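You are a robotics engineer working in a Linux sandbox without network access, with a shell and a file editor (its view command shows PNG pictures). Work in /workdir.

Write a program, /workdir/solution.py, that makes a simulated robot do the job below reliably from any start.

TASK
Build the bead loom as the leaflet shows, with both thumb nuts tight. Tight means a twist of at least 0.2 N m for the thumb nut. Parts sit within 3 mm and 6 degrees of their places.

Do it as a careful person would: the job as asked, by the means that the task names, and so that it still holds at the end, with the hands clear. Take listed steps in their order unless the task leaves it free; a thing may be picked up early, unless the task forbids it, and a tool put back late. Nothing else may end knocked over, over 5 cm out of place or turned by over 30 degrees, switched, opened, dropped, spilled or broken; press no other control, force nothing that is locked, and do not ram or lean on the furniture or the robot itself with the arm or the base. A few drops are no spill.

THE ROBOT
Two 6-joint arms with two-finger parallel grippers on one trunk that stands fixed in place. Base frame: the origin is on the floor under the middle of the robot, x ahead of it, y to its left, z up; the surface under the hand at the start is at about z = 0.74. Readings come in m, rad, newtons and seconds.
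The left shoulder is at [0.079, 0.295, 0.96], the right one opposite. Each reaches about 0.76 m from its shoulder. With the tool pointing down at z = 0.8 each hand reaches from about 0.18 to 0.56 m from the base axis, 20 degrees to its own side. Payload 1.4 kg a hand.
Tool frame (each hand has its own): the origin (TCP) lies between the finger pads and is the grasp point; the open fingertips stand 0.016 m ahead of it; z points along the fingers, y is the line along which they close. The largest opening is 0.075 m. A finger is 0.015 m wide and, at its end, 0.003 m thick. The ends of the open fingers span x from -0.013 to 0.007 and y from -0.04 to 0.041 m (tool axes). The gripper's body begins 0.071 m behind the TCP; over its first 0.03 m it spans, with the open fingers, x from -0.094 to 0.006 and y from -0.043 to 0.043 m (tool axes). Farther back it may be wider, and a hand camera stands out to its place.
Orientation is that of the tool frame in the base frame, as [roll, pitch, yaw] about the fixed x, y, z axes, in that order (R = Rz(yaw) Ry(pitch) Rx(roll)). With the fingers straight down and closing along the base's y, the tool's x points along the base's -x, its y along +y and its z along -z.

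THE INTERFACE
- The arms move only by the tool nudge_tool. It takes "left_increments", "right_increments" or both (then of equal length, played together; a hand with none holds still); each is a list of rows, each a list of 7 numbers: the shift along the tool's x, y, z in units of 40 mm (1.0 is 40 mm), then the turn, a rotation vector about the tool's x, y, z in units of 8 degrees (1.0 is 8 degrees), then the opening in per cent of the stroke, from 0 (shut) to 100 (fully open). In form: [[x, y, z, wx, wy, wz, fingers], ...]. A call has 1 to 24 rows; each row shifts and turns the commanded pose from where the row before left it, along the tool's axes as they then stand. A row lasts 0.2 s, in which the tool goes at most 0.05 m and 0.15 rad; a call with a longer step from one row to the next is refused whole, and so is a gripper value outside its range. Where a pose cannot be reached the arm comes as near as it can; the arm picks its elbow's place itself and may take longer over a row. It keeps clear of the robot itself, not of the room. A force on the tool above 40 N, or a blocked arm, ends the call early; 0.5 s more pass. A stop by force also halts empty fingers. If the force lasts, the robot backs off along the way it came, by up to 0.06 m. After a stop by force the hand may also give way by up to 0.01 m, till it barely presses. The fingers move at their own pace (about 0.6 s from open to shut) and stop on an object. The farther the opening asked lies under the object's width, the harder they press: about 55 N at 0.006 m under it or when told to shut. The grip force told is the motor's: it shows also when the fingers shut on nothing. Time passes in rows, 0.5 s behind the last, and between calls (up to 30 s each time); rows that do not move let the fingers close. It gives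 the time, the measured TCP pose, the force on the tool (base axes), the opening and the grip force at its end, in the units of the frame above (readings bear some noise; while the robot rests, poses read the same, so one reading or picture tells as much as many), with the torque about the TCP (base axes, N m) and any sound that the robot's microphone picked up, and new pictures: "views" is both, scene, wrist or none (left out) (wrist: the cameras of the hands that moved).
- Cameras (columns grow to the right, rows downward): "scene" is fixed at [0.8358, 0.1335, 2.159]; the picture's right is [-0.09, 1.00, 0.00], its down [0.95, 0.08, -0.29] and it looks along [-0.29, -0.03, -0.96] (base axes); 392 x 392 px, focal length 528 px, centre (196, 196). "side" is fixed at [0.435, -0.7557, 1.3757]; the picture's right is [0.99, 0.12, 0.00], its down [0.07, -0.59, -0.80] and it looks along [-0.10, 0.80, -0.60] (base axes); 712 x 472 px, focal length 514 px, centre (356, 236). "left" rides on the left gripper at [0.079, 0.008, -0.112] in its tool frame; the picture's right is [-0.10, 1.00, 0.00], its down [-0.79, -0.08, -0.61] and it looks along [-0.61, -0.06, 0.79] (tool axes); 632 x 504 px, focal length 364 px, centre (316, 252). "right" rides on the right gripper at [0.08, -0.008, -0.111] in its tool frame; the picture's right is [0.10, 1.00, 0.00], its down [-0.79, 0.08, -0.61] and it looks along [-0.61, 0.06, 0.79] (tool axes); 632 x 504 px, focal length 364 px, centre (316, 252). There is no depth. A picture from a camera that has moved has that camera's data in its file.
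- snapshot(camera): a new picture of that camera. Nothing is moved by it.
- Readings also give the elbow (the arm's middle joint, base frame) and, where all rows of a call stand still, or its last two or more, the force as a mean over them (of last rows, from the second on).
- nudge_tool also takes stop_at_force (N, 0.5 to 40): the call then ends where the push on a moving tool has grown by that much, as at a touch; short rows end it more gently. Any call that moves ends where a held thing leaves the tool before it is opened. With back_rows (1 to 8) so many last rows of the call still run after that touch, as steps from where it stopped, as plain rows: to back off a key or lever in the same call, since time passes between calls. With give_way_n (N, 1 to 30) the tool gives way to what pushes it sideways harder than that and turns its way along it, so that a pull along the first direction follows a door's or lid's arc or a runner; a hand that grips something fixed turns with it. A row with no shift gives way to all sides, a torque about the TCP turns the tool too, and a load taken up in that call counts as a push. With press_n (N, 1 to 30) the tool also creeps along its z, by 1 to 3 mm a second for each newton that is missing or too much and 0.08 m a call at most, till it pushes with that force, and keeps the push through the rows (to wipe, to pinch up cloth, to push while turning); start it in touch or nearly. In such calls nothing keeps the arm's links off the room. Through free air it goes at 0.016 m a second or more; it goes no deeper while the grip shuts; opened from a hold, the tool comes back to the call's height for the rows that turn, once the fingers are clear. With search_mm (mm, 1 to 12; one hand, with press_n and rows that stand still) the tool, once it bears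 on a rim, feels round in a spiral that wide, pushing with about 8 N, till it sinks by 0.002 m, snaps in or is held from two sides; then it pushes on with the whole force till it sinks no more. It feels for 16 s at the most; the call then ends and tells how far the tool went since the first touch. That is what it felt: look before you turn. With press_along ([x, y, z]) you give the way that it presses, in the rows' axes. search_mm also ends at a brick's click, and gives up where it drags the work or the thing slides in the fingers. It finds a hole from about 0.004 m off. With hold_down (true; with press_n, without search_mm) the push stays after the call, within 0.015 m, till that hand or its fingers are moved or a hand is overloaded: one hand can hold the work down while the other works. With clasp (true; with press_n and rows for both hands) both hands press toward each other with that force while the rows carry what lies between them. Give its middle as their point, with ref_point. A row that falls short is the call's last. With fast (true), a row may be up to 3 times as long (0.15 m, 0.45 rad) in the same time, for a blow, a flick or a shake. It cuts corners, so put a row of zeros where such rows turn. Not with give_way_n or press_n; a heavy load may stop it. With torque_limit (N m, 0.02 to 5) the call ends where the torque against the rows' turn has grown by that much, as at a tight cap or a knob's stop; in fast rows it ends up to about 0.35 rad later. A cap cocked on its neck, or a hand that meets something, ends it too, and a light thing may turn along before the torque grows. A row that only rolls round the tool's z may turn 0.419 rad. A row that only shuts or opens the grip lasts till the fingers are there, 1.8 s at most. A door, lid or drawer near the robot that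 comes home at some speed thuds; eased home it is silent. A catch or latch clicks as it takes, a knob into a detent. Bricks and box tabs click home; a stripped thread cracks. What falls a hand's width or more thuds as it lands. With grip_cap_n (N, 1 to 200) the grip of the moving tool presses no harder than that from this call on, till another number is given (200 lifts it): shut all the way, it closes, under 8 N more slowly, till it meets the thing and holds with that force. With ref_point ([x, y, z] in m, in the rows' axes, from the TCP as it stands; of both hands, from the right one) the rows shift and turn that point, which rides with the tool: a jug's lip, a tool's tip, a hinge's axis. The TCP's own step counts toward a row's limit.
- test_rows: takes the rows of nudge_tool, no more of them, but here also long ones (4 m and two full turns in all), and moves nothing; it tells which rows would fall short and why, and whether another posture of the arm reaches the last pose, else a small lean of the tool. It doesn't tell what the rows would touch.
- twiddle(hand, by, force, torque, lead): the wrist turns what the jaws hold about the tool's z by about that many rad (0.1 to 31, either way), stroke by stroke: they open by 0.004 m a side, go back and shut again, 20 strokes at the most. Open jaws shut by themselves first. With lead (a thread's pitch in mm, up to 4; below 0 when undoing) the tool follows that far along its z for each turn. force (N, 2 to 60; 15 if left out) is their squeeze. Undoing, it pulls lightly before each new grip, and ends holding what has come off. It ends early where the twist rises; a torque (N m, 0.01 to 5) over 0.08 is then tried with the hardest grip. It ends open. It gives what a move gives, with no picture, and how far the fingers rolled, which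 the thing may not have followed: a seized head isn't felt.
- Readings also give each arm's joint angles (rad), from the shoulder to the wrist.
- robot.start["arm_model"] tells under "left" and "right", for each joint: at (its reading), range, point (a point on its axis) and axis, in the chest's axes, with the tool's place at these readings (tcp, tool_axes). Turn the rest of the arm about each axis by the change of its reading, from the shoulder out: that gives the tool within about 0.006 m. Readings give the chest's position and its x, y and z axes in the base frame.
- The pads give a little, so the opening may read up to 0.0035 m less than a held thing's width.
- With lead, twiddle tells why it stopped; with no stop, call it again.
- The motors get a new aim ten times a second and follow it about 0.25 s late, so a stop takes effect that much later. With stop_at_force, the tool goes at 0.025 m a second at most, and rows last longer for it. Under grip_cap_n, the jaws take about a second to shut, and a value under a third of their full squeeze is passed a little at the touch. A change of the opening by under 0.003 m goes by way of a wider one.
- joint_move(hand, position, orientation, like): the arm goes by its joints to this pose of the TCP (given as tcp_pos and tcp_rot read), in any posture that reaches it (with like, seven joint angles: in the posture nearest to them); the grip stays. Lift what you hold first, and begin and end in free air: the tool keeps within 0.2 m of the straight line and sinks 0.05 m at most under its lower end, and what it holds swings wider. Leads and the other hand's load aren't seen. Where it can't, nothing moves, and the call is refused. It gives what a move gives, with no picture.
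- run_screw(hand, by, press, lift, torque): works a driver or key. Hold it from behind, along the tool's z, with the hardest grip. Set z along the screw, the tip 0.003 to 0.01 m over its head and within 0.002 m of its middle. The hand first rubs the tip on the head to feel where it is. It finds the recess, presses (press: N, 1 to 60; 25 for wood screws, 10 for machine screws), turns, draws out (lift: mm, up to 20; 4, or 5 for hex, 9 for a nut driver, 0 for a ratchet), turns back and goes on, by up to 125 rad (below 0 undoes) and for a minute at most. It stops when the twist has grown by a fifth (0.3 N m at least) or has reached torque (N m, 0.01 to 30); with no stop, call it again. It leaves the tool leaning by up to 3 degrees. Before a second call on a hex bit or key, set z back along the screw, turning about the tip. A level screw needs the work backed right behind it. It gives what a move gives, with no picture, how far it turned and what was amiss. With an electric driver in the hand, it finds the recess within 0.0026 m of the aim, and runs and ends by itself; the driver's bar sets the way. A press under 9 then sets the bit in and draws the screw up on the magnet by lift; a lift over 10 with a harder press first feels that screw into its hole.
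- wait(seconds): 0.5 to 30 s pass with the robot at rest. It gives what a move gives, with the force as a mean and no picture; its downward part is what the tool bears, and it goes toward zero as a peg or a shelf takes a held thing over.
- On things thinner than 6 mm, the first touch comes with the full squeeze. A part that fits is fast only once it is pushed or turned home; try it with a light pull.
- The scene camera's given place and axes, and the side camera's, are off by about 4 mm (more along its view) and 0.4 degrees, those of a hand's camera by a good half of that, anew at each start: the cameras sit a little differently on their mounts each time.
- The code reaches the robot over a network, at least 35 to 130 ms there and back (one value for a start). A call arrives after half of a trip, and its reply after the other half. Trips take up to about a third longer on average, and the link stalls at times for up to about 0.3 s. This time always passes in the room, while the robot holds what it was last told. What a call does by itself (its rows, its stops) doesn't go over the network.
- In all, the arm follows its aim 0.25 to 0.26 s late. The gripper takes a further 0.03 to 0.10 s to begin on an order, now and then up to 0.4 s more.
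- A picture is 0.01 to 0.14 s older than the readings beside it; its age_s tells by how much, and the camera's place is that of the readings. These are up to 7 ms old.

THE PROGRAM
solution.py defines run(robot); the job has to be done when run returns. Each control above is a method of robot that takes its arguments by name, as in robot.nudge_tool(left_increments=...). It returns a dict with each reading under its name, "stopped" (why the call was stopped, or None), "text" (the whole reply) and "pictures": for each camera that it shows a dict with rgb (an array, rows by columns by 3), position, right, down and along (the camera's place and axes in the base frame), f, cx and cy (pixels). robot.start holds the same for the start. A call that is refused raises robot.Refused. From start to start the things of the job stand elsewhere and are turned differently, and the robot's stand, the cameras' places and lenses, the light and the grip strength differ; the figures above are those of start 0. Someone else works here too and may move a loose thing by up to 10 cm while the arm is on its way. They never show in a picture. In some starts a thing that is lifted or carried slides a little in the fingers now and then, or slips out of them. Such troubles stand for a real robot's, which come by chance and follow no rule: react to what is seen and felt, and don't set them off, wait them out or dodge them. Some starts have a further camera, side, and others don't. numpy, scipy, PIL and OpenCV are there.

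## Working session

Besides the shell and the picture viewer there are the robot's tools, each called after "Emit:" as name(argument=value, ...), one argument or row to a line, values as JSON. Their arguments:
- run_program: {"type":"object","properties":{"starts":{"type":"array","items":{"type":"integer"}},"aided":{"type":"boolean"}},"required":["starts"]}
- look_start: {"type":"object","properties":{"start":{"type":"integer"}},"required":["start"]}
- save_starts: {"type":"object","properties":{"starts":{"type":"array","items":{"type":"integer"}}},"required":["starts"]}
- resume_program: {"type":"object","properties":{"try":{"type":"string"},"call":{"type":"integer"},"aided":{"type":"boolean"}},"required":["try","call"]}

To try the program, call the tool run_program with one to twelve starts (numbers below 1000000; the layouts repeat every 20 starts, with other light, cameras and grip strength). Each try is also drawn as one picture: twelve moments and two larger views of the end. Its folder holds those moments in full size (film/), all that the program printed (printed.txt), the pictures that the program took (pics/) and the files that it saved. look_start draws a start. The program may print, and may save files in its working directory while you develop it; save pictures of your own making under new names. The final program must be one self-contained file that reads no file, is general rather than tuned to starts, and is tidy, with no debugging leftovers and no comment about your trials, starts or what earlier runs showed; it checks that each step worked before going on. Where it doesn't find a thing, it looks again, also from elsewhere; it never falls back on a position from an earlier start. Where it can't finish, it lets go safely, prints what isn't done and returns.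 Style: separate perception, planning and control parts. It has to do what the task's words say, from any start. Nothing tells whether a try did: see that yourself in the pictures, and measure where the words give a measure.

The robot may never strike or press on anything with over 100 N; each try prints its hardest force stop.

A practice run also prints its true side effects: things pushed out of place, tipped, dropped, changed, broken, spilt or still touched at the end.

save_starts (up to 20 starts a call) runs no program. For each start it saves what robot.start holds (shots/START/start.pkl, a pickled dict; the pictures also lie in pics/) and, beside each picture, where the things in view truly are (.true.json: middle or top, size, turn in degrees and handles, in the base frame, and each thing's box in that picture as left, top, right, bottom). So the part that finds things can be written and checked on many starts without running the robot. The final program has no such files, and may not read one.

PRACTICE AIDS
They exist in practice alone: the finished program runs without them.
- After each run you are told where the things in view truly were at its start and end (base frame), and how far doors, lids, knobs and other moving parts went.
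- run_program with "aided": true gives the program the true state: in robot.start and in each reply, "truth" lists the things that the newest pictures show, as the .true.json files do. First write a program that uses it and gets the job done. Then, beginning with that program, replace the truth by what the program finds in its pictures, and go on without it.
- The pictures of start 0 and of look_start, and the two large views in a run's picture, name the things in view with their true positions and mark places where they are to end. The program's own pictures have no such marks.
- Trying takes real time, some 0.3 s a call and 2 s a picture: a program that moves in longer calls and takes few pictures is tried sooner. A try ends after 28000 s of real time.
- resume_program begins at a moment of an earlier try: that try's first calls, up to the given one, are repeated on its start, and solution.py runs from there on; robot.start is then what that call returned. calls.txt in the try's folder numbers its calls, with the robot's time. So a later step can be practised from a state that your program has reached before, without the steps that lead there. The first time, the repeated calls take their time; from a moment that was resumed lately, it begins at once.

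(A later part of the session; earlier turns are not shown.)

```bash
cd /workdir && head -c 29000 src/p8*.py
```

```text
# ==================================================================================================
# Control: looking, picking, inserting and tightening
# ==================================================================================================

class Worker:
    """The skills of both arms. Each one checks its result and raises Trouble if it did not work."""

    SEATED = 2.4
    TIGHT, STALLED = 0.52, 0.40  # torque readings in N m, which include the wrist's friction

    def __init__(self, robot):
        self.robot, self.world = robot, World()
        self.base, self.turned = self.world.base, Counter()
        self.arms = {hand: Arm(robot, hand) for hand in self.world.hands.values()}
        picture = robot.start["pictures"]["scene"]
        axes = np.transpose([picture["right"], picture["down"], picture["along"]])
        place = pose_of(Rotation.from_matrix(axes).as_matrix(), np.array(picture["position"]) * 1000)
        self.scene = Frame(self.world.filter, None, place, spread(6, 6, 10, 0.6, 0.6, 0.6))

    def note(self, *words):
        pass

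    def view(self, arm):
        pictures = arm.reply["pictures"] or self.robot.snapshot(camera=arm.name)["pictures"]
        return View(pictures[arm.name], arm.hand.camera)

    def see(self, arm, first=(), sure=()):
        """Updates the world from the arm's newest picture. The bodies in sure must not be missed in it."""
        view = self.view(arm)
        if self.base in sure and self.base.known:
            self.world.relocate(view)
        matches = self.world.observe(view, first)
        for body in sure:
            match = matches.get(body)
            if not body.known or match and match.count > 30 and match.score < World.GOOD_FIT:
                if body.parent is not arm.hand:
                    self.doubt(body, matches)
                raise Trouble(f"the {body.kind.name} is not where it was")
        return matches

    def doubt(self, body, matches):
        """Gives up the place of a body that did not show, or that of its holder if that did not either."""
        holder = matches.get(body.parent)
        (body.parent if body.parent and not (holder and holder.score > World.SURE_FIT) else body).lose()

    def travel(self, arm, goal, look=True):
        if arm.calls > 4:
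            arm.reset()
        arm.follow(route(self.world, arm.hand, goal), look)

    def park(self, arm):
        goal = parking_pose(arm.hand.side)
        if norm(arm.hand.pose[:3, 3] - goal[:3, 3]) > 45:
            self.travel(arm, goal, look=False)

    def use(self, hand):
        """The hand's arm, after the other one has made room."""
        for other, arm in self.arms.items():
            if other is not hand:
                self.park(arm)
        return self.arms[hand]

    def check_grip(self, arm):
        """Gives up a part that has left the fingers."""
        for body in self.world.held(arm.hand):
            if arm.opening > 0 or arm.hand.width < 4:
                body.lose()

    def look_from(self, hand, lookout, first=(), calibrate=False):
        """Looks at the table from a pose, also for what is missing there. Returns the matches."""
        arm = self.use(hand)
        arm.opening = arm.opening if self.world.held(hand) else FULL_OPENING
        try:
            self.travel(arm, lookout)
        except Trouble:
            self.check_grip(arm)
        if calibrate:
            self.world.calibrate(self.view(arm))
        matches = self.see(arm, first)
        Search(self.world, self.view(arm)).discover(body for body in self.world.missing() if body.origin is None)
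        return matches

    def look_from_above(self):
        """Looks for the large things with the fixed camera."""
        view = View(self.robot.snapshot(camera="scene")["pictures"]["scene"], self.scene)
        Search(self.world, view).discover([body for body in self.world.missing() if body.kind in (BASE, LEAFLET)])

    def survey(self):
        """Clears the view, then looks over the whole table, which also calibrates the arms."""
        for hand in sorted(self.arms, key=lambda hand: -hand.side * hand.pose[1, 3]):
            self.arms[hand].jump(joint_angles(hand.side, parking_pose(hand.side)))
        self.look_from_above()
        for hand in self.arms:
            for index, lookout in enumerate(lookouts(hand, LOOKOUTS)):
                self.look_from(hand, lookout, calibrate=index == 0)

    def search(self, body):
        """Looks for a missing body around its last place, if it had one, and then all over the table."""
        last = body.pose
        hint, may_have_fallen = np.r_[last[:2, 3], TABLE], body.kind in STANCES and last[2, 3] > 0
        views = [(hand, lookout) for hand in self.arms for lookout in lookouts(hand, LOOKOUTS + MORE_LOOKOUTS)]
        views.sort(key=lambda view: off_centre(view[1], hint))
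        for hand, lookout in close_views(self.world, hint) + views[:6] + sorted(views[6:], key=lambda view: view[0].side):
            self.look_from(hand, lookout)
            if may_have_fallen and not body.found:
                self.sweep(body, hand)
            if body.found:
                return
        body.local = last
        for arm in self.arms.values():
            self.park(arm)
        self.look_from_above()

    def sweep(self, body, hand):
        """Looks for a fallen part in the hand's picture. A find has to suit pictures from other sides as well."""
        sweeps, eye = [Sweep(self.world, self.view(self.arms[hand]), body.kind)], hand.camera.pose[:3, 3]
        hints = [Sighting(0, pose, False) for pose in (body.pose, body.origin) if pose is not None]
        finds = best_first(weigh(sweeps, guess) for guess in [*hints, *sweeps[0].guesses()])[:6]
        self.note("sweep", body.kind.name, finds[0].score, finds[0].pose[:3, 3])
        if finds[0].score < 0.52:
            return
        middle = carry(finds[0].pose, body.kind.middle)
        views = [(hand, lookout) for hand, lookout in close_views(self.world, middle)
                 if unit(carry(lookout, CAMERA_PLACE) - middle) @ unit(eye - middle) < np.cos(15 * DEG)]
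        for hand, lookout in views[:2]:
            self.look_from(hand, lookout)
            if body.found:
                return
            sweeps.append(Sweep(self.world, self.view(self.arms[hand]), body.kind))
            finds += best_first(weigh(sweeps[-1:], guess) for guess in sweeps[-1].guesses(middle))[:4]
        find = best_first(weigh(sweeps, guess) for guess in hints + finds)[0]
        self.note("SWEEP", body.kind.name, find.score, carry(find.pose, body.kind.middle), find.pose[:3, 2], find.pose[:3, 0], find.flat, len(sweeps))
        if find.score > 0.5:
            body.put_at(find.pose, find.flat)

    def inspect(self, bodies):
        """Looks at parts on the base from several sides, and gives up those that do not show."""
        scores = {body: [] for body in bodies}
        for hand, lookout in close_views(self.world, self.base.pose[:3, 3] + 40 * Z):
            for body, match in self.look_from(hand, lookout, [self.base, *bodies]).items():
                if body in scores and match and match.count > 30:
                    scores[body].append(match.score)
            self.note("inspect", [(body.kind.name, np.round(found, 2).tolist()) for body, found in scores.items()])
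            if all(max(found, default=0) > World.SURE_FIT for found in scores.values()):
                break
        for body, found in scores.items():
            if max(found, default=1) < World.GOOD_FIT:
                body.lose()

    def aim_at(self, arm, goal, run_up, point, tolerance, bodies):
        """Brings the tool to goal(), as seen, until a point of its frame is within tolerance sideways."""
        arm.reset()
        for attempt in range(5):
            arm.settle(goal(), shift(*run_up) @ goal())
            self.see(arm, bodies, bodies)
            miss = carry(arm.hand.pose, point) - carry(goal(), point)
            turned = norm(to_twist(inverse(goal()) @ arm.hand.pose)[3:])
            self.note("aim", miss, turned / DEG)
            if norm(miss[:2]) < tolerance * (1 + 0.2 * attempt) and abs(miss[2]) < 3 and turned < 1.5 * DEG:
                break

    def grip(self, plan):
        """Shuts the fingers on a part."""
        arm, body, grasp = self.use(plan.hand), plan.body, plan.grasp
        bodies = [body.parent, body] if body.parent else [body]
        way, planned = upward(body.pose @ grasp.tool), body.pose

        def above(height):
            return shift(*way * height) @ body.pose @ grasp.tool

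        arm.opening = min(grasp.width + 2 * plan.gap, FULL_OPENING)
        self.travel(arm, within_reach(arm.hand, above(grasp.depth + 35)))
        self.see(arm, bodies, [body])
        if norm(carry(planned, body.kind.hull) - carry(body.pose, body.kind.hull)).max() > 18:
            raise Trouble(f"the {body.kind.name} has moved")
        self.aim_at(arm, lambda: above(grasp.depth + 5), 10 * way, 8 * Z, 1.5, bodies)
        for _ in range(3):
            arm.glide(above(0), look=True)
            self.see(arm, bodies)
            miss = (arm.hand.pose - above(0))[:3, 3]
            self.note("at grasp", miss)
            if norm(miss[:2]) < 2.5 and miss[2] < 2:
                break
        arm.relax()
        arm.set_opening(0, grip_cap_n=200)
        if abs(arm.hand.width - grasp.width + 1) > 3.5:
            raise Trouble(f"the fingers closed to {arm.hand.width:.0f} mm on a {body.kind.name}")

    def pick(self, plan):
        arm, body = self.arms[plan.hand], plan.body
        self.grip(plan)
        self.world.take(body, arm.hand)
        arm.glide(shift(z=22) @ arm.hand.pose, look=True)
        self.see(arm, [body], [body])
        self.note("in hand", to_twist(plan.grasp.tool @ body.local) * [1, 1, 1, 57, 57, 57], arm.hand.width)

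    def put_down(self, body, pose):
        """Lays a part on the table."""
        arm = self.use(body.parent)
        self.travel(arm, within_reach(arm.hand, shift(z=25) @ pose @ inverse(body.local)))
        self.see(arm, [body])
        tool = pose @ inverse(body.local)
        arm.glide(shift(z=-3) @ tool, 3, push=1.0)
        arm.relax()
        arm.set_opening(arm.hand.width + 12)
        body.put_on_table(shift(*(arm.hand.pose - tool)[:2, 3]) @ pose)
        arm.withdraw(30, look=True)
        self.see(arm, [body], [body])

    def drag(self, plan, goal):
        """Slides the base by its pegs."""
        arm, base = self.arms[plan.hand], self.base
        self.grip(plan)
        hold = inverse(base.pose) @ arm.hand.pose
        for pose in between(base.pose, goal, 1 + int(separation(base.pose, goal, 150) / 50)):
            arm.glide(pose @ hold, 3, look=True)
            base.put_on_table(levelled(arm.hand.pose @ inverse(hold)))
            self.see(arm, [base], [base])
            self.note("dragged", to_twist(inverse(pose) @ base.pose) * [1, 1, 1, 57, 57, 57], arm.reply.get("truth"))
        arm.relax()
        arm.set_opening(FULL_OPENING)
        arm.withdraw(35, look=True)
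        self.see(arm, [base], [base])

    def rake(self, plan):
        """Draws a part nearer with the tips of the shut fingers, after which it has to be found anew."""
        arm, body = self.use(plan.hand), plan.body
        local = inverse(body.pose) @ plan.tool

        def above(height):
            return shift(z=height) @ body.pose @ local

        arm.opening = 0
        self.travel(arm, within_reach(arm.hand, above(40)))
        self.see(arm, [body], [body])
        self.aim_at(arm, lambda: above(12), 10 * Z, 16 * Z, 2.0, [body])
        arm.glide(above(-2), 3, push=1.5)
        self.note("rake from", (arm.hand.pose - above(0))[:3, 3])
        arm.glide(shift(*plan.pull) @ above(-3), 4, look=True, push=1.5)
        self.note("rake to", (arm.hand.pose - above(0))[:3, 3])
        body.local = shift(*plan.pull) @ body.pose
        body.lose()
        self.see(arm)
        arm.withdraw(40)

    def insert(self, body, seat, local):
        """Carries a part over its seat, feels it home into this pose on the base and lets go."""
        arm, base = self.use(body.parent), self.base

        def above(height):
            return base.pose @ shift(z=height) @ local @ inverse(body.local)

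        def height():
            self.see(arm, [base, body])
            self.note("at", to_twist(inverse(base.pose @ local) @ body.pose) * [1, 1, 1, 57, 57, 57])
            return (body.pose - base.pose @ local)[2, 3]

        inward = base.pose[:3, 0] * -np.sign(local[0, 3]) * (8 if body.kind is BAR else 0)
        self.travel(arm, within_reach(arm.hand, shift(*2 * inward) @ above(seat.depth + 20)))
        self.see(arm, [base, body], [base, body])
        tip = carry(body.local, Z * (-TENON if body.kind is CHEEK else 0))
        for _ in range(3):
            self.aim_at(arm, lambda: above(seat.depth + 3.5), 10 * Z + inward, tip, 1.1, [base, body])
            if self.sink(arm, above, height, seat.depth):
                break
            arm.glide(above(seat.depth + 8))
        else:
            raise Trouble(f"the {body.kind.name} does not go into its place")
        arm.relax()
        arm.set_opening(arm.hand.width + 9)
        self.world.seat(body, base, local)
        arm.withdraw(30, look=True)
        self.see(arm, [base, body], [body])
        self.note("seated", to_twist(inverse(base.pose @ local) @ body.pose) * [1, 1, 1, 57, 57, 57])
        if not is_seated(self.world, body, seat):
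            self.world.seat(body, base, local)
            self.inspect([body])
        if body.known and not is_seated(self.world, body, seat):
            body.put_on_things(body.pose)
            raise Trouble(f"the {body.kind.name} sits askew")

    def sink(self, arm, above, height, depth):
        """Lowers a part from over its first touch, wiggling where it catches. Tells whether it is seated."""
        now, stuck = depth + 3.5, 0
        for _ in range(11):
            before = now
            if stuck:
                self.note("wiggle")
                arm.wiggle(above(now), 1 + 2.5 * stuck, 30 * stuck, 2.5)
                now = height()
                stuck = (stuck + 1) * (now > before - 2.5)
            else:
                goal = max(depth - 5.5 if now > depth - 2 else now - 14, -2)
                arm.glide(above(goal), 4, look=True, push=1.0 * (goal < 0 and now < depth - 2))
                now = height()
                stuck = int(now > max(goal, 0) + 3 or now > before - 1.5)
            if now < (min(2 * self.SEATED, depth / 3) if stuck > 1 else self.SEATED):
                return True
            if stuck > 3:
                break
        return False

    def tighten(self, nut, seat):
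        """Runs a nut down with light strokes, in which the fingers would slip on a snug one, then tightens it."""
        base, local = self.base, shift(z=-THREAD) @ seat.local
        strokes = choose_strokes(self.world, nut, base.pose @ local)
        if not strokes:
            raise Trouble("no hand has room to turn the nut")
        hand, tilt, headings = strokes
        arm, first, middle, last = self.use(hand), headings[0], headings[len(headings) // 2], headings[-1]
        self.note("strokes", hand.name, tilt, first, last)

        def at(heading):
            return nut_tool(base.pose @ local, heading, tilt)

        def swing(start, end, lifts=(0,), **options):
            angles = start + (end - start) * eased(2 + int(abs(end - start) / 14))
            poses = [shift(z=lift) @ at(start) for lift in lifts[1:]] + [shift(z=lifts[-1]) @ at(a) for a in angles]
            arm.follow(np.array([hand.readings_at(pose) for pose in poses]), rest=2, fast=True, **options)

        arm.opening = NUT_OPENING
        self.travel(arm, within_reach(hand, shift(z=40) @ at(middle)))
        self.see(arm, [base, nut], [base, nut])
        self.aim_at(arm, lambda: shift(z=NUT_LIFT) @ at(middle), 10 * Z, 8 * Z, 1.5, [base])
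        heading, snug = middle, False
        for stroke in range(int(4000 / (first - last))):
            lifts = np.linspace(0, NUT_LIFT, 4)[0 if stroke else -1:]
            swing(heading, first, lifts, look=True, opening=NUT_OPENING)
            self.see(arm, [base], [base])
            if arm.calls > 16:
                arm.reset()
            miss = (hand.pose - shift(z=NUT_LIFT) @ at(first))[:3, 3]
            arm.glide(at(first), 7)
            self.note("stroke", self.turned[nut], miss, (hand.pose - at(first))[:3, 3], arm.reply.get("truth"))
            if snug or self.turned[nut] + first - last > 360 * THREAD - 120:
                heading, snug = self.wrench(arm, at, first, last), False
                if heading is None:
                    break
            else:
                try:
                    swing(first, last, opening=0, grip_cap_n=8)
                    snug = arm.twist() > 0.15
                except Trouble:
                    snug = True
                heading = min(headings, key=lambda angle: norm(to_twist(inverse(at(angle)) @ hand.pose)[3:]))
                self.note("   end", heading, (hand.pose - at(heading))[:3, 3], arm.twist() * 100, hand.width)
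                if abs(hand.width - 25.5) > 3.5:
                    self.turned[nut] += first - last
                    raise Trouble("the fingers lost the nut")
            self.turned[nut] += first - (heading or last)
            nut.put(base, shift(z=max(0, THREAD - self.turned[nut] / 360)) @ local,
                    spread(0.3, 0.3, 1.5, 0.5, 0.5, 0), spread(0, 0, 3, 0, 0, 0))
        else:
            raise Trouble("the nut does not get tight")
        arm.relax()
        arm.set_opening(NUT_OPENING)
        nut.put(base, local, spread(0.3, 0.3, 1, 0.5, 0.5, 0), spread(0, 0, 3, 0, 0, 0))
        arm.withdraw(30, look=True)
        self.see(arm, [base, nut])
        self.note("nut at", (nut.pose - base.pose @ local)[:3, 3], arm.reply.get("truth"))

    def wrench(self, arm, at, heading, last):
        """Turns the nut by small steps with a hard grip. Returns None once it is tight, else the heading reached."""
        arm.relax()
        arm.set_opening(0, grip_cap_n=200)
        if abs(arm.hand.width - 25) > 3.5:
            raise Trouble("the fingers missed the nut")
        before, twists = self.base.pose, [0.0]
        while heading > last:
            heading -= 10 if twists[-1] < 0.25 else 4
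            arm.follow(np.array([arm.hand.readings_at(at(heading))]), look=twists[-1] > 0.3, push=2.0, rest=2)
            twists.append(arm.twist())
            if twists[-2] > 0.3:
                self.see(arm, [self.base])
            spun = -to_twist(inverse(before) @ self.base.pose)[5] / DEG
            self.note("step", heading, twists[-1] * 100, spun, arm.reply.get("truth"))
            if sum(twists[-2:]) / 2 > (self.STALLED if spun > 3 else self.TIGHT) or spun > 8:
                return None
        arm.relax()
        return heading


# ==================================================================================================
# The job
# ==================================================================================================

class Job:
    """Goes through the steps of the leaflet, and sets each one right before going on."""

    ATTEMPTS, REMOTE = 12, 612

    def __init__(self, robot):
        self.worker = Worker(robot)
        self.world, self.seats, self.parts, self.tight = self.worker.world, [], {}, set()
        self.setbacks, self.vain_searches, self.dead_ends, self.shifts, self.insertions = (Counter() for _ in range(5))

    def is_filled(self, index):
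        return index in self.parts and self.parts[index].parent is self.world.base

    def is_done(self, index):
        return self.is_filled(index) and (self.seats[index].kind is not NUT or self.parts[index] in self.tight)

    def undone(self):
        return [index for index in range(len(self.seats)) if not self.is_done(index)]

    def locate(self, bodies):
        """Looks for all that is missing, and harder for these bodies if none is known. Returns the known ones."""
        for body in self.world.missing():
            needed = not any(part.known for part in bodies) and any(body in (part, part.parent) for part in bodies)
            if not body.found and self.vain_searches[body] < (3 if needed else 1):
                self.worker.search(body)
                self.vain_searches[body] += not body.found
        if not any(body.known for body in bodies):
            raise Trouble(f"the {bodies[0].kind.name} is nowhere to be seen")
        return [body for body in bodies if body.known]

    def draw_base_near(self):
        base = self.world.base
        if remoteness(base.pose) > self.REMOTE and self.shifts[base] < 4 and (drag := choose_drag(self.world)):
            self.shifts[base] += 1
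            self.worker.note("drag", drag[0].hand.name, drag[0].cost, drag[1][:2])
            self.worker.drag(*drag)

    def fetch(self, spare, empty):
        """Takes a part for the first of the empty seats. One that lies awkwardly is only put in a better place."""
        part, plan = choose_pick(self.world, spare, empty[:len(spare)], self.setbacks)
        cost, stage = plan.cost if plan else np.inf, None
        if cost > RELAY and self.shifts[part] < 6:
            picks = pick_plans(self.world, part).values()
            easiest = min((pick.cost for pick in picks), default=np.inf)
            rake = easiest > RELAY and not part.parent and self.shifts[part] < 3 and choose_rake(self.world, part)
            if rake and rake.cost + RELAY < easiest:
                self.shifts[part] += 1
                self.worker.note("rake", part.kind.name, cost, rake.hand.name, rake.cost, rake.pull)
                return self.worker.rake(rake)
            staged = choose_stage(self.world, part, picks, empty[0])
            if staged and staged.cost < cost:
                plan, stage = staged.plan, staged.pose
                self.shifts[part] += 1
        if not plan:
            self.dead_ends[part] += 1
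            part.lose()
            raise Trouble(f"the {part.kind.name} cannot be brought to its place")
        self.worker.note("plan", part.kind.name, plan.hand.name, plan.cost, plan.gap, plan.grasp.width)
        self.setbacks[plan.key] += 0.6
        self.insertions[part] = 0
        self.worker.pick(plan)
        if stage is not None:
            self.worker.note("stage", stage[:3, 3])
            self.worker.put_down(part, stage)

    def lay_aside(self, part, seat=None):
        """Puts a part from a hand on the table, if it can be, so that it may be taken to the seat from there."""
        grasp = Grasp(inverse(part.local), part.parent.width, 0, 0)
        plans = [Plan(0, part.parent, part, grasp, 6, None)]
        staged = seat and choose_stage(self.world, part, plans, seat) or choose_stage(self.world, part, plans, None)
        if staged:
            self.worker.put_down(part, staged.pose)

    def fill(self, index):
        """Brings a seat nearer to being filled: by taking a part, by moving one, or by putting it in."""
        seat, world = self.seats[index], self.world
        self.locate([world.base])
        spare = self.locate([body for body in world.bodies if body.kind is seat.kind and body.parent is not world.base])
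        self.parts = {k: body for k, body in self.parts.items() if self.is_filled(k)}
        for body in spare:
            if not body.parent and is_seated(world, body, seat):
                self.parts[index] = body
                return world.seat(body, world.base, inverse(world.base.pose) @ body.pose)
        for body in world.in_hands():
            if body not in spare:
                self.lay_aside(body)
        if not world.in_hands():
            self.draw_base_near()
            empty = [other for k, other in enumerate(self.seats) if other.kind is seat.kind and k not in self.parts]
            turns = {body: (self.dead_ends[body], body.origin is None) for body in spare}
            self.fetch([body for body in spare if turns[body] == min(turns.values())], empty)
        for part in set(world.in_hands()) & set(spare):
            local = choose_place(world, part, seat)
            self.insertions[part] += 1
            if local is None or self.insertions[part] % 3 == 0:
                self.lay_aside(part, seat)
            else:
                self.parts[index] = part
                self.worker.insert(part, seat, local)

    def step(self, index):
        if not self.is_filled(index):
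            self.fill(index)
        if self.is_filled(index) and not self.is_done(index):
            self.locate([self.world.base])
            self.worker.tighten(self.parts[index], self.seats[index])
            self.tight.add(self.parts[index])
        if not self.undone():
            self.worker.inspect([part for part in self.parts.values() if part.kind in (ROLLER, REED, TEAL, RED)])

    def recover(self):
        """Finds out which hands still hold a part, opens the others and raises them all."""
        for hand, arm in self.worker.arms.items():
            self.worker.check_grip(arm)
            if hand.pose[2, 3] < TABLE + 130:
                arm.relax()
                if not self.world.held(hand):
                    arm.set_opening(hand.width + 10 * (arm.opening == 0))
                arm.withdraw(45)

    def build(self):
        self.worker.survey()
        self.locate([self.world.base])
        self.world.mark_borders()
        self.seats, attempts, shaken = seats(self.world.base.pose), Counter(), False
        while self.undone() and attempts[index := self.undone()[0]] < self.ATTEMPTS:
            attempts[index] += 1
            try:
                if shaken:
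                    self.recover()
                shaken = True
                self.step(index)
                shaken = False
                self.worker.note("done", index)
            except Trouble as trouble:
                self.worker.note("TROUBLE", trouble)
                print(f"Setback: {trouble}.")

    def finish(self):
        """Lets go of everything, moves the hands clear and reports."""
        with suppress(Trouble):
            self.recover()
            for part in self.world.in_hands():
                self.lay_aside(part)
        for arm in self.worker.arms.values():
            with suppress(Trouble):
                self.worker.park(arm)
        undone = [self.seats[index].kind.name for index in self.undone()] if self.seats else ["everything"]
        print("Not done: " + ", ".join(undone) if undone else "The loom is built and both nuts are tight.")


def run(robot):
    job = Job(robot)
    try:
        job.build()
    except Trouble as trouble:
        print(f"Giving up: {trouble}.")
    finally:
        job.finish()
```

```bash
cd /workdir && cat src/p0*.py src/p1*.py
```

```text
"""Builds the bead loom of the leaflet with two soft arms, guided by their hand cameras.

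Lengths are in millimetres and angles in radians, unless degrees are named. A pose is a 4 x 4
matrix; a twist is a shift followed by a rotation vector.
"""
import itertools
from collections import Counter, namedtuple
from contextlib import suppress
from dataclasses import dataclass

import cv2
import numpy as np
from scipy.linalg import block_diag
from scipy.optimize import linear_sum_assignment
from scipy.spatial import ConvexHull
from scipy.spatial.transform import Rotation

# ==================================================================================================
# Geometry and kinematics
# ==================================================================================================

DEG = np.pi / 180
X, Y, Z = np.eye(3)
SAME = np.eye(4)
DOWN = np.diag([-1.0, 1, -1, 1])
TABLE = 740.0
SIDES = {"left": 1, "right": -1}
JOINT_LOW = np.array([-2.583, -1.535, 0.035, -1.535, 0.035, -2.059])
JOINT_HIGH = np.array([3.019, 2.059, 3.054, 1.535, 3.106, 2.059])
UPPER_ARM, FOREARM, WRIST, FLANGE = 264.0, (245.0, 60.0), 74.0, np.array([44.0, 0, 166.3])
FULL_OPENING = 75.0


def pose_of(rotation, position):
    pose = np.eye(4)
    pose[:3, :3], pose[:3, 3] = rotation, position
    return pose


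def shift(x=0.0, y=0.0, z=0.0):
    return pose_of(np.eye(3), (x, y, z))


def turn(axis, angle):
    return pose_of(cv2.Rodrigues(axis * float(angle))[0], 0)


def inverse(pose):
    return pose_of(pose[:3, :3].T, -pose[:3, 3] @ pose[:3, :3])


def from_twist(twist):
    return pose_of(cv2.Rodrigues(np.array(twist[3:], float))[0], twist[:3])


def level_axes(pose):
    """The axes of the robot's base, as seen from a pose."""
    return pose_of(pose[:3, :3].T, 0)


def levelled(pose):
    """The nearest pose that lies flat on the table."""
    return shift(*pose[:2, 3], TABLE) @ turn(Z, np.arctan2(pose[1, 0], pose[0, 0]))


def to_twist(pose):
    return np.r_[pose[:3, 3], Rotation.from_matrix(pose[:3, :3]).as_rotvec()]


def separation(first, last, radius):
    """How far a point within this radius moves, at most, from one pose to the other."""
    twist = to_twist(inverse(first) @ last)
    return norm(twist[:3]) + radius * norm(twist[3:])


def adjoint(pose):
    """The matrix that expresses a twist of the pose's own frame in the outer frame."""
    rotation, (x, y, z) = pose[:3, :3], pose[:3, 3]
    result = np.zeros((6, 6))
    result[:3, :3] = result[3:, 3:] = rotation
    result[:3, 3:] = np.array([[0, -z, y], [z, 0, -x], [-y, x, 0]]) @ rotation
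    return result


def carry(pose, points):
    return np.asarray(points, float) @ pose[:3, :3].T + pose[:3, 3]


def norm(vectors):
    return np.linalg.norm(vectors, axis=-1)


def unit(vectors):
    return vectors / np.maximum(norm(vectors), 1e-9)[..., None]


def spread(*sigmas):
    """The covariance of a twist with these deviations, in millimetres and degrees."""
    return np.diag((np.array(sigmas) * [1, 1, 1, DEG, DEG, DEG]) ** 2)


def aim(heading, tilt):
    """The tool pointing down, with its camera behind it and its tips tilted ahead (degrees)."""
    return turn(Z, heading * DEG) @ turn(Y, -tilt * DEG) @ DOWN


def shoulder(side):
    return np.array([60.0, 300.0 * side, 960.0])


def link_poses(side, q):
    """The frames of the six links and of the tool."""
    steps = [shift(*shoulder(side)) @ turn(Z, -side * q[0]),
             shift(20) @ turn(Y, q[1]),
             shift(z=UPPER_ARM) @ turn(Y, q[2] - np.pi / 2),
             shift(FOREARM[0], 0, FOREARM[1]) @ turn(Y, q[3] - np.pi / 2),
             shift(z=-WRIST) @ turn(X, side * (q[4] - np.pi / 2)),
             turn(Z, side * q[5]),
             DOWN @ shift(*FLANGE)]
    return list(itertools.accumulate(steps, np.matmul))


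def tool_pose(side, q):
    return link_poses(side, q)[-1]


def joint_twists(side, links):
    """One column a joint: the twist of the tool about the base origin for a unit turn."""
    axes = [-side * Z, Y, Y, Y, side * X, side * Z]
    return np.array([adjoint(link)[:, 3:] @ axis for link, axis in zip(links, axes)]).T


def joint_angles(side, tools):
    """The joint angles for one tool pose or a stack of them; NaN where the arm is too short."""
    rotation = tools[..., :3, :3]
    wrist = tools[..., :3, 3] - rotation @ FLANGE - shoulder(side)
    swing = np.arctan2(wrist[..., 1], wrist[..., 0])
    cos, sin = np.cos(swing)[..., None], np.sin(swing)[..., None]
    x, y, z = np.moveaxis(rotation @ DOWN[:3, :3], -2, 0)
    x, y = cos * x + sin * y, cos * y - sin * x
    pitch = np.arctan2(x[..., 2], z[..., 2])
    lean = np.arcsin(np.clip(-y[..., 2], -1, 1))
    roll = np.arctan2(y[..., 0], y[..., 1])
    out = norm(wrist[..., :2]) - 20 + WRIST * np.sin(pitch)
    up = wrist[..., 2] + WRIST * np.cos(pitch)
    forearm = np.hypot(*FOREARM)
    bend = (out ** 2 + up ** 2 - UPPER_ARM ** 2 - forearm ** 2) / (2 * UPPER_ARM * forearm)
    bend = np.arccos(np.where(np.abs(bend) <= 1, bend, np.nan))
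    lift = np.arctan2(out, up) - np.arctan2(forearm * np.sin(bend), UPPER_ARM + forearm * np.cos(bend))
    elbow = bend + np.arctan2(FOREARM[1], FOREARM[0])
    return np.stack([-side * swing, lift, elbow, pitch + np.pi - lift - elbow,
                     np.pi / 2 + side * lean, side * roll], axis=-1)


# ==================================================================================================
# Shapes of the parts and of the gripper
# ==================================================================================================

class Shape:
    """A model made of edge samples, of rods with view-dependent outlines and of convex solids."""

    def __init__(self, step=3.0, margin=-0.4):
        self.step, self.margin = step, margin
        self.edges = np.zeros((0, 4, 3))  # point, tangent and the normals of both faces
        self.rods = np.zeros((0, 7))      # point on the axis, axis and radius
        self.corners, self.planes = [], []

    def fractions(self, length, least=0):
        count = max(least, int(length / self.step + 0.3))
        return (np.arange(count) + 0.5) / max(count, 1)

    def edge(self, start, end, normal, other_normal):
        start, line = np.array(start, float), np.subtract(end, start)
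        new = [[start + line * f, unit(line), normal, other_normal] for f in self.fractions(norm(line))]
        self.edges = np.concatenate([self.edges, np.reshape(new, (-1, 4, 3))])

    def solid(self, corners):
        planes = np.unique(ConvexHull(corners).equations.round(4), axis=0)
        self.corners.append(np.array(corners, float))
        self.planes.append(planes - [0, 0, 0, self.margin])

    def block(self, *spans, frame=SAME):
        self.solid(carry(frame, list(itertools.product(*spans))))

    def prism(self, outline, levels, frame=SAME):
        """The edges of an anticlockwise outline drawn from one level to another, or only on top."""
        outline = np.array(outline, float)
        sides = unit(np.roll(outline, -1, 0) - outline)
        normals = np.c_[sides[:, 1], -sides[:, 0], 0 * sides[:, 0]] @ frame[:3, :3].T
        rings = [carry(frame, np.c_[outline, np.full(len(outline), level)]) for level in levels]
        for i, normal in enumerate(normals):
            for ring, way in zip(rings[::-1], (1, -1)):
                self.edge(ring[i], ring[(i + 1) % len(ring)], normal, way * frame[:3, 2])
            self.edge(rings[0][i], rings[-1][i], normals[i - 1], normal)

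    def box(self, xs, ys, zs):
        self.prism(rectangle(xs, ys), zs)
        self.block(xs, ys, zs)

    def lathe(self, profile, rings, frame=SAME):
        """A (radius, height) profile turned about z, with edges at the listed profile points."""
        profile, axis = np.array(profile, float), frame[:3, 2]
        sides = np.diff(profile, axis=0)
        normals = unit(np.c_[sides[:, 1], -sides[:, 0]])
        for i in rings:
            for angle in 2 * np.pi * self.fractions(2 * np.pi * profile[i, 0], 10):
                plane = np.array([frame[:3, :2] @ [np.cos(angle), np.sin(angle)], axis])
                new = [frame[:3, 3] + profile[i] @ plane, np.cross(axis, plane[0]), *normals[i - 1:i + 1] @ plane]
                self.edges = np.concatenate([self.edges, [new]])
        for (radius, low), (flare, length) in zip(profile, sides):
            if flare == 0 and length > 0:
                new = [np.r_[carry(frame, Z * (low + length * f)), axis, radius] for f in self.fractions(length)]
                self.rods = np.concatenate([self.rods, np.reshape(new, (-1, 7))])
                self.solid(carry(frame, [(*p, z) for p in circle(radius, 12) for z in (low, low + length)]))

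    def join(self, other, frame):
        edges = other.edges @ frame[:3, :3].T
        edges[:, 0] += frame[:3, 3]
        rods = np.c_[carry(frame, other.rods[:, :3]), other.rods[:, 3:6] @ frame[:3, :3].T, other.rods[:, 6]]
        self.edges, self.rods = np.concatenate([self.edges, edges]), np.concatenate([self.rods, rods])
        self.corners += [carry(frame, corners) for corners in other.corners]
        self.planes += [planes @ inverse(frame) for planes in other.planes]

    def seen_from(self, eye):
        """Points, tangents and outward directions (zero off the outline) of the edges facing the eye."""
        points, tangents, first, second = self.edges.transpose(1, 0, 2)
        sight = unit(eye - points)
        facing = np.array([(sight * first).sum(1), (sight * second).sum(1)])
        outward, shown = (first + second) * (facing.min(0) < 0)[:, None], facing.max(0) > 0.03
        centres, axes, radii = self.rods[:, :3], self.rods[:, 3:6], self.rods[:, 6:]
        sight = eye - centres
        sight -= axes * (sight * axes).sum(1)[:, None]
        near = np.minimum(radii / np.maximum(norm(sight), 1e-6)[:, None], 1)
        flanks = [unit(sight) * near + way * np.cross(axes, unit(sight)) * np.sqrt(1 - near ** 2) for way in (1, -1)]
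        return (np.vstack([points[shown]] + [centres + radii * flank for flank in flanks]),
                np.vstack([tangents[shown], axes, axes]), np.vstack([outward[shown]] + flanks))


def rectangle(xs, ys):
    return [(xs[0], ys[0]), (xs[1], ys[0]), (xs[1], ys[1]), (xs[0], ys[1])]


def circle(radius, count):
    return [(radius * np.cos(a), radius * np.sin(a)) for a in np.arange(count) * 2 * np.pi / count]


def about(middle, half):
    return middle - half, middle + half


ALONG_X = turn(Y, np.pi / 2)
MORTISE_X, MORTISE_Y, STUD_X, PEG_X = 125.1, 45.0, 82.0, 24.0
BASE_TOP, STUD_TOP, PEG_TOP = 16.4, 51.2, 47.6
TAIL, TENON, BAR_HEIGHT, NUT_HEIGHT = 12.0, 13.0, 9.3, 13.4


def base_shape():
    shape = Shape(4.0)
    shape.box(about(0, 175), about(0, 63.85), (0, BASE_TOP))
    shape.step = 2.5
    for end in (1, -1):
        for row in (1, -1):
            shape.prism(rectangle(about(end * MORTISE_X, 20.45), about(row * MORTISE_Y, 6.4))[::-1], [BASE_TOP])
        shape.lathe([(2.9, BASE_TOP), (2.9, STUD_TOP - 1), (1.9, STUD_TOP), (0, STUD_TOP)], [2], shift(end * STUD_X))
        shape.lathe([(3.4, BASE_TOP), (3.4, PEG_TOP - 1.5), (1.9, PEG_TOP), (0, PEG_TOP)], [2], shift(end * PEG_X))
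    return shape


def cheek_shape():
    """The origin lies on the shoulder over the middle of the tenon; the tail points along -x."""
    def notch(middle, half, floor, top):
        return [(middle + half + 2, top), (middle + half, top - 2), (middle + half, floor),
                (middle - half, floor), (middle - half, top - 2), (middle - half - 2, top)]

    shape = Shape(2.5)
    outline = [(-57.9, 0), (-20, 0), (-20, -TENON), (20, -TENON), (20, 0), (39.9, 0), (39.9, 47.85),
               *notch(21.1, 4.3, 29.9, 47.85), (-0.1, 47.85), (-0.1, 71.9), *notch(-15, 3.3, 58, 71.9),
               (-29.9, 71.9), (-29.9, 11.8), (-57.9, 11.8)]
    shape.prism(outline, about(0, 5.9), turn(X, np.pi / 2))
    for xs, zs in [((-58, 40), (0, 12)), ((-20, 20), (-TENON, 12)), ((-30, 40), (0, 30)), ((-30, 0), (0, 58)),
                   ((-30, -18.3), (0, 72)), ((-11.7, 0), (0, 72)), ((-30, 16.8), (0, 48)), ((25.4, 40), (0, 48))]:
        shape.block(xs, about(0, 5.9), zs)
    return shape


def stand_shape():
    shape = Shape()
    shape.box(about(0, 39.9), about(0, 44.9), (0, 15.1))
    for row in (1, -1):
        shape.prism(rectangle(about(0, 20.9), about(row * 24, 6.9))[::-1], [15.1])
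    return shape


def rest_shape():
    shape = Shape(4.0)
    shape.box(about(0, 41.15), about(0, 47.9), (0, 4.2))
    for end in (1, -1):
        shape.box(about(end * 45.1, 4), about(0, 47.9), (0, 22.2))
    return shape


def roller_shape():
    shape = Shape()
    half = [(11, 37.3), (3.8, 37.3), (3.8, 52.7), (9.8, 52.7), (9.8, 62.1), (0, 62.1)]
    shape.lathe([(r, -z) for r, z in half[::-1]] + half, [1, 2, 5, 6, 9, 10], ALONG_X)
    return shape


def reed_shape():
    shape = Shape(2.5)
    half = [(5.95, 35.3), (6, 35.3), (6, 37.3), (3, 37.3), (3, 55), (0, 55)]
    shape.lathe([(r, -z) for r, z in half[::-1]] + half, [1, 3, 4, 7, 8, 10], ALONG_X)
    return shape


def bar_shape():
    shape = Shape(2.5)
    shape.box(about(0, 50.9), about(0, 10.95), (0, BAR_HEIGHT))
    shape.lathe([(10, BAR_HEIGHT), (3.4, BAR_HEIGHT), (3.4, 0)], [1])
    return shape


def nut_shape():
    shape = Shape(1.8)
    shape.lathe([(0, 0), (7, 0), (7, 4.2), (12.9, 4.2), (12.9, NUT_HEIGHT), (3.3, NUT_HEIGHT), (3.3, 0)], [3, 4, 5])
    return shape


def spool_shape():
    shape = Shape(2.0)
    shape.lathe([(0, 0), (16.95, 0), (16.95, 2.6), (16.2, 2.6), (16.2, 32.8), (16.95, 32.8), (16.95, 35.4),
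                 (4, 35.4), (4, 0)], [1, 5, 6, 7])
    return shape


LEAFLET_BOARD = shift(z=13) @ turn(Y, -60 * DEG)


def leaflet_shape():
    """The origin lies on the table under the middle of the lower edge; the board leans toward +x."""
    shape = Shape(10.0)
    shape.prism(rectangle((0, 297), about(0, 209)), [0], LEAFLET_BOARD)
    for low in np.arange(-13, 297, 31):
        shape.block((low, low + 31), about(0, 210), (-6, 0), frame=LEAFLET_BOARD)
    return shape


def trunk_shape():
    """The slab that carries the arms and their shoulders, with room to spare."""
    shape = Shape()
    shape.block((-200, 178), about(0, 425), (TABLE, 868))
    for side in (1, -1):
        shape.block((0, 152), about(300 * side, 90), (868, 1050))
    return shape


# Sections of a finger along the tool's z: z, its lowest x and its thickness.
FINGER = np.array([(16, -6, 3), (0, -19.5, 5.2), (-10, -28.5, 7.5), (-21, -38.5, 11.5), (-52, -67, 25), (-70, -83, 27)])
FINGER_BACK = 7.0
PALM = ((-96, 10), about(0, 52), (-120, -60))
CAMERA_OUTLINE = [(97, -98), (111, -116), (77, -142), (45, -140), (15, -140), (15, -112), (45, -112), (72, -108)]
CAMERA_PLACE = np.array([79.5, 0, -111.4])


def finger_shape(side):
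    """A finger with its pad in the plane y = 0, a little enlarged, as something that hides others."""
    shape = Shape(margin=1.5)
    for pair in zip(FINGER, FINGER[1:]):
        shape.solid([(x, side * y, z) for z, low, thick in pair for x in (low, FINGER_BACK) for y in (0, thick)])
    return shape


def palm_shape():
    shape = Shape(margin=1.5)
    shape.block(*PALM)
    return shape


def open_jaws_shape():
    """The outline of the open fingertips as the hand's camera sees it."""
    shape = Shape(1.5)
    outline = [(-27.5, 1.0, -8), (-11, 0.3, 8.5), (-5.5, 0.3, 14.5), (6.5, 0.3, 14.5), (6.5, 2.7, 14.3),
               (6, 5.2, 0), (6, 7.5, -10), (6, 11.5, -21)]
    for side in (1, -1):
        points = (np.array(outline) + [0, FULL_OPENING / 2, 0]) * [1, side, 1]
        for start, end in zip(points, points[1:]):
            shape.edge(start, end, X, X)
    return shape
```

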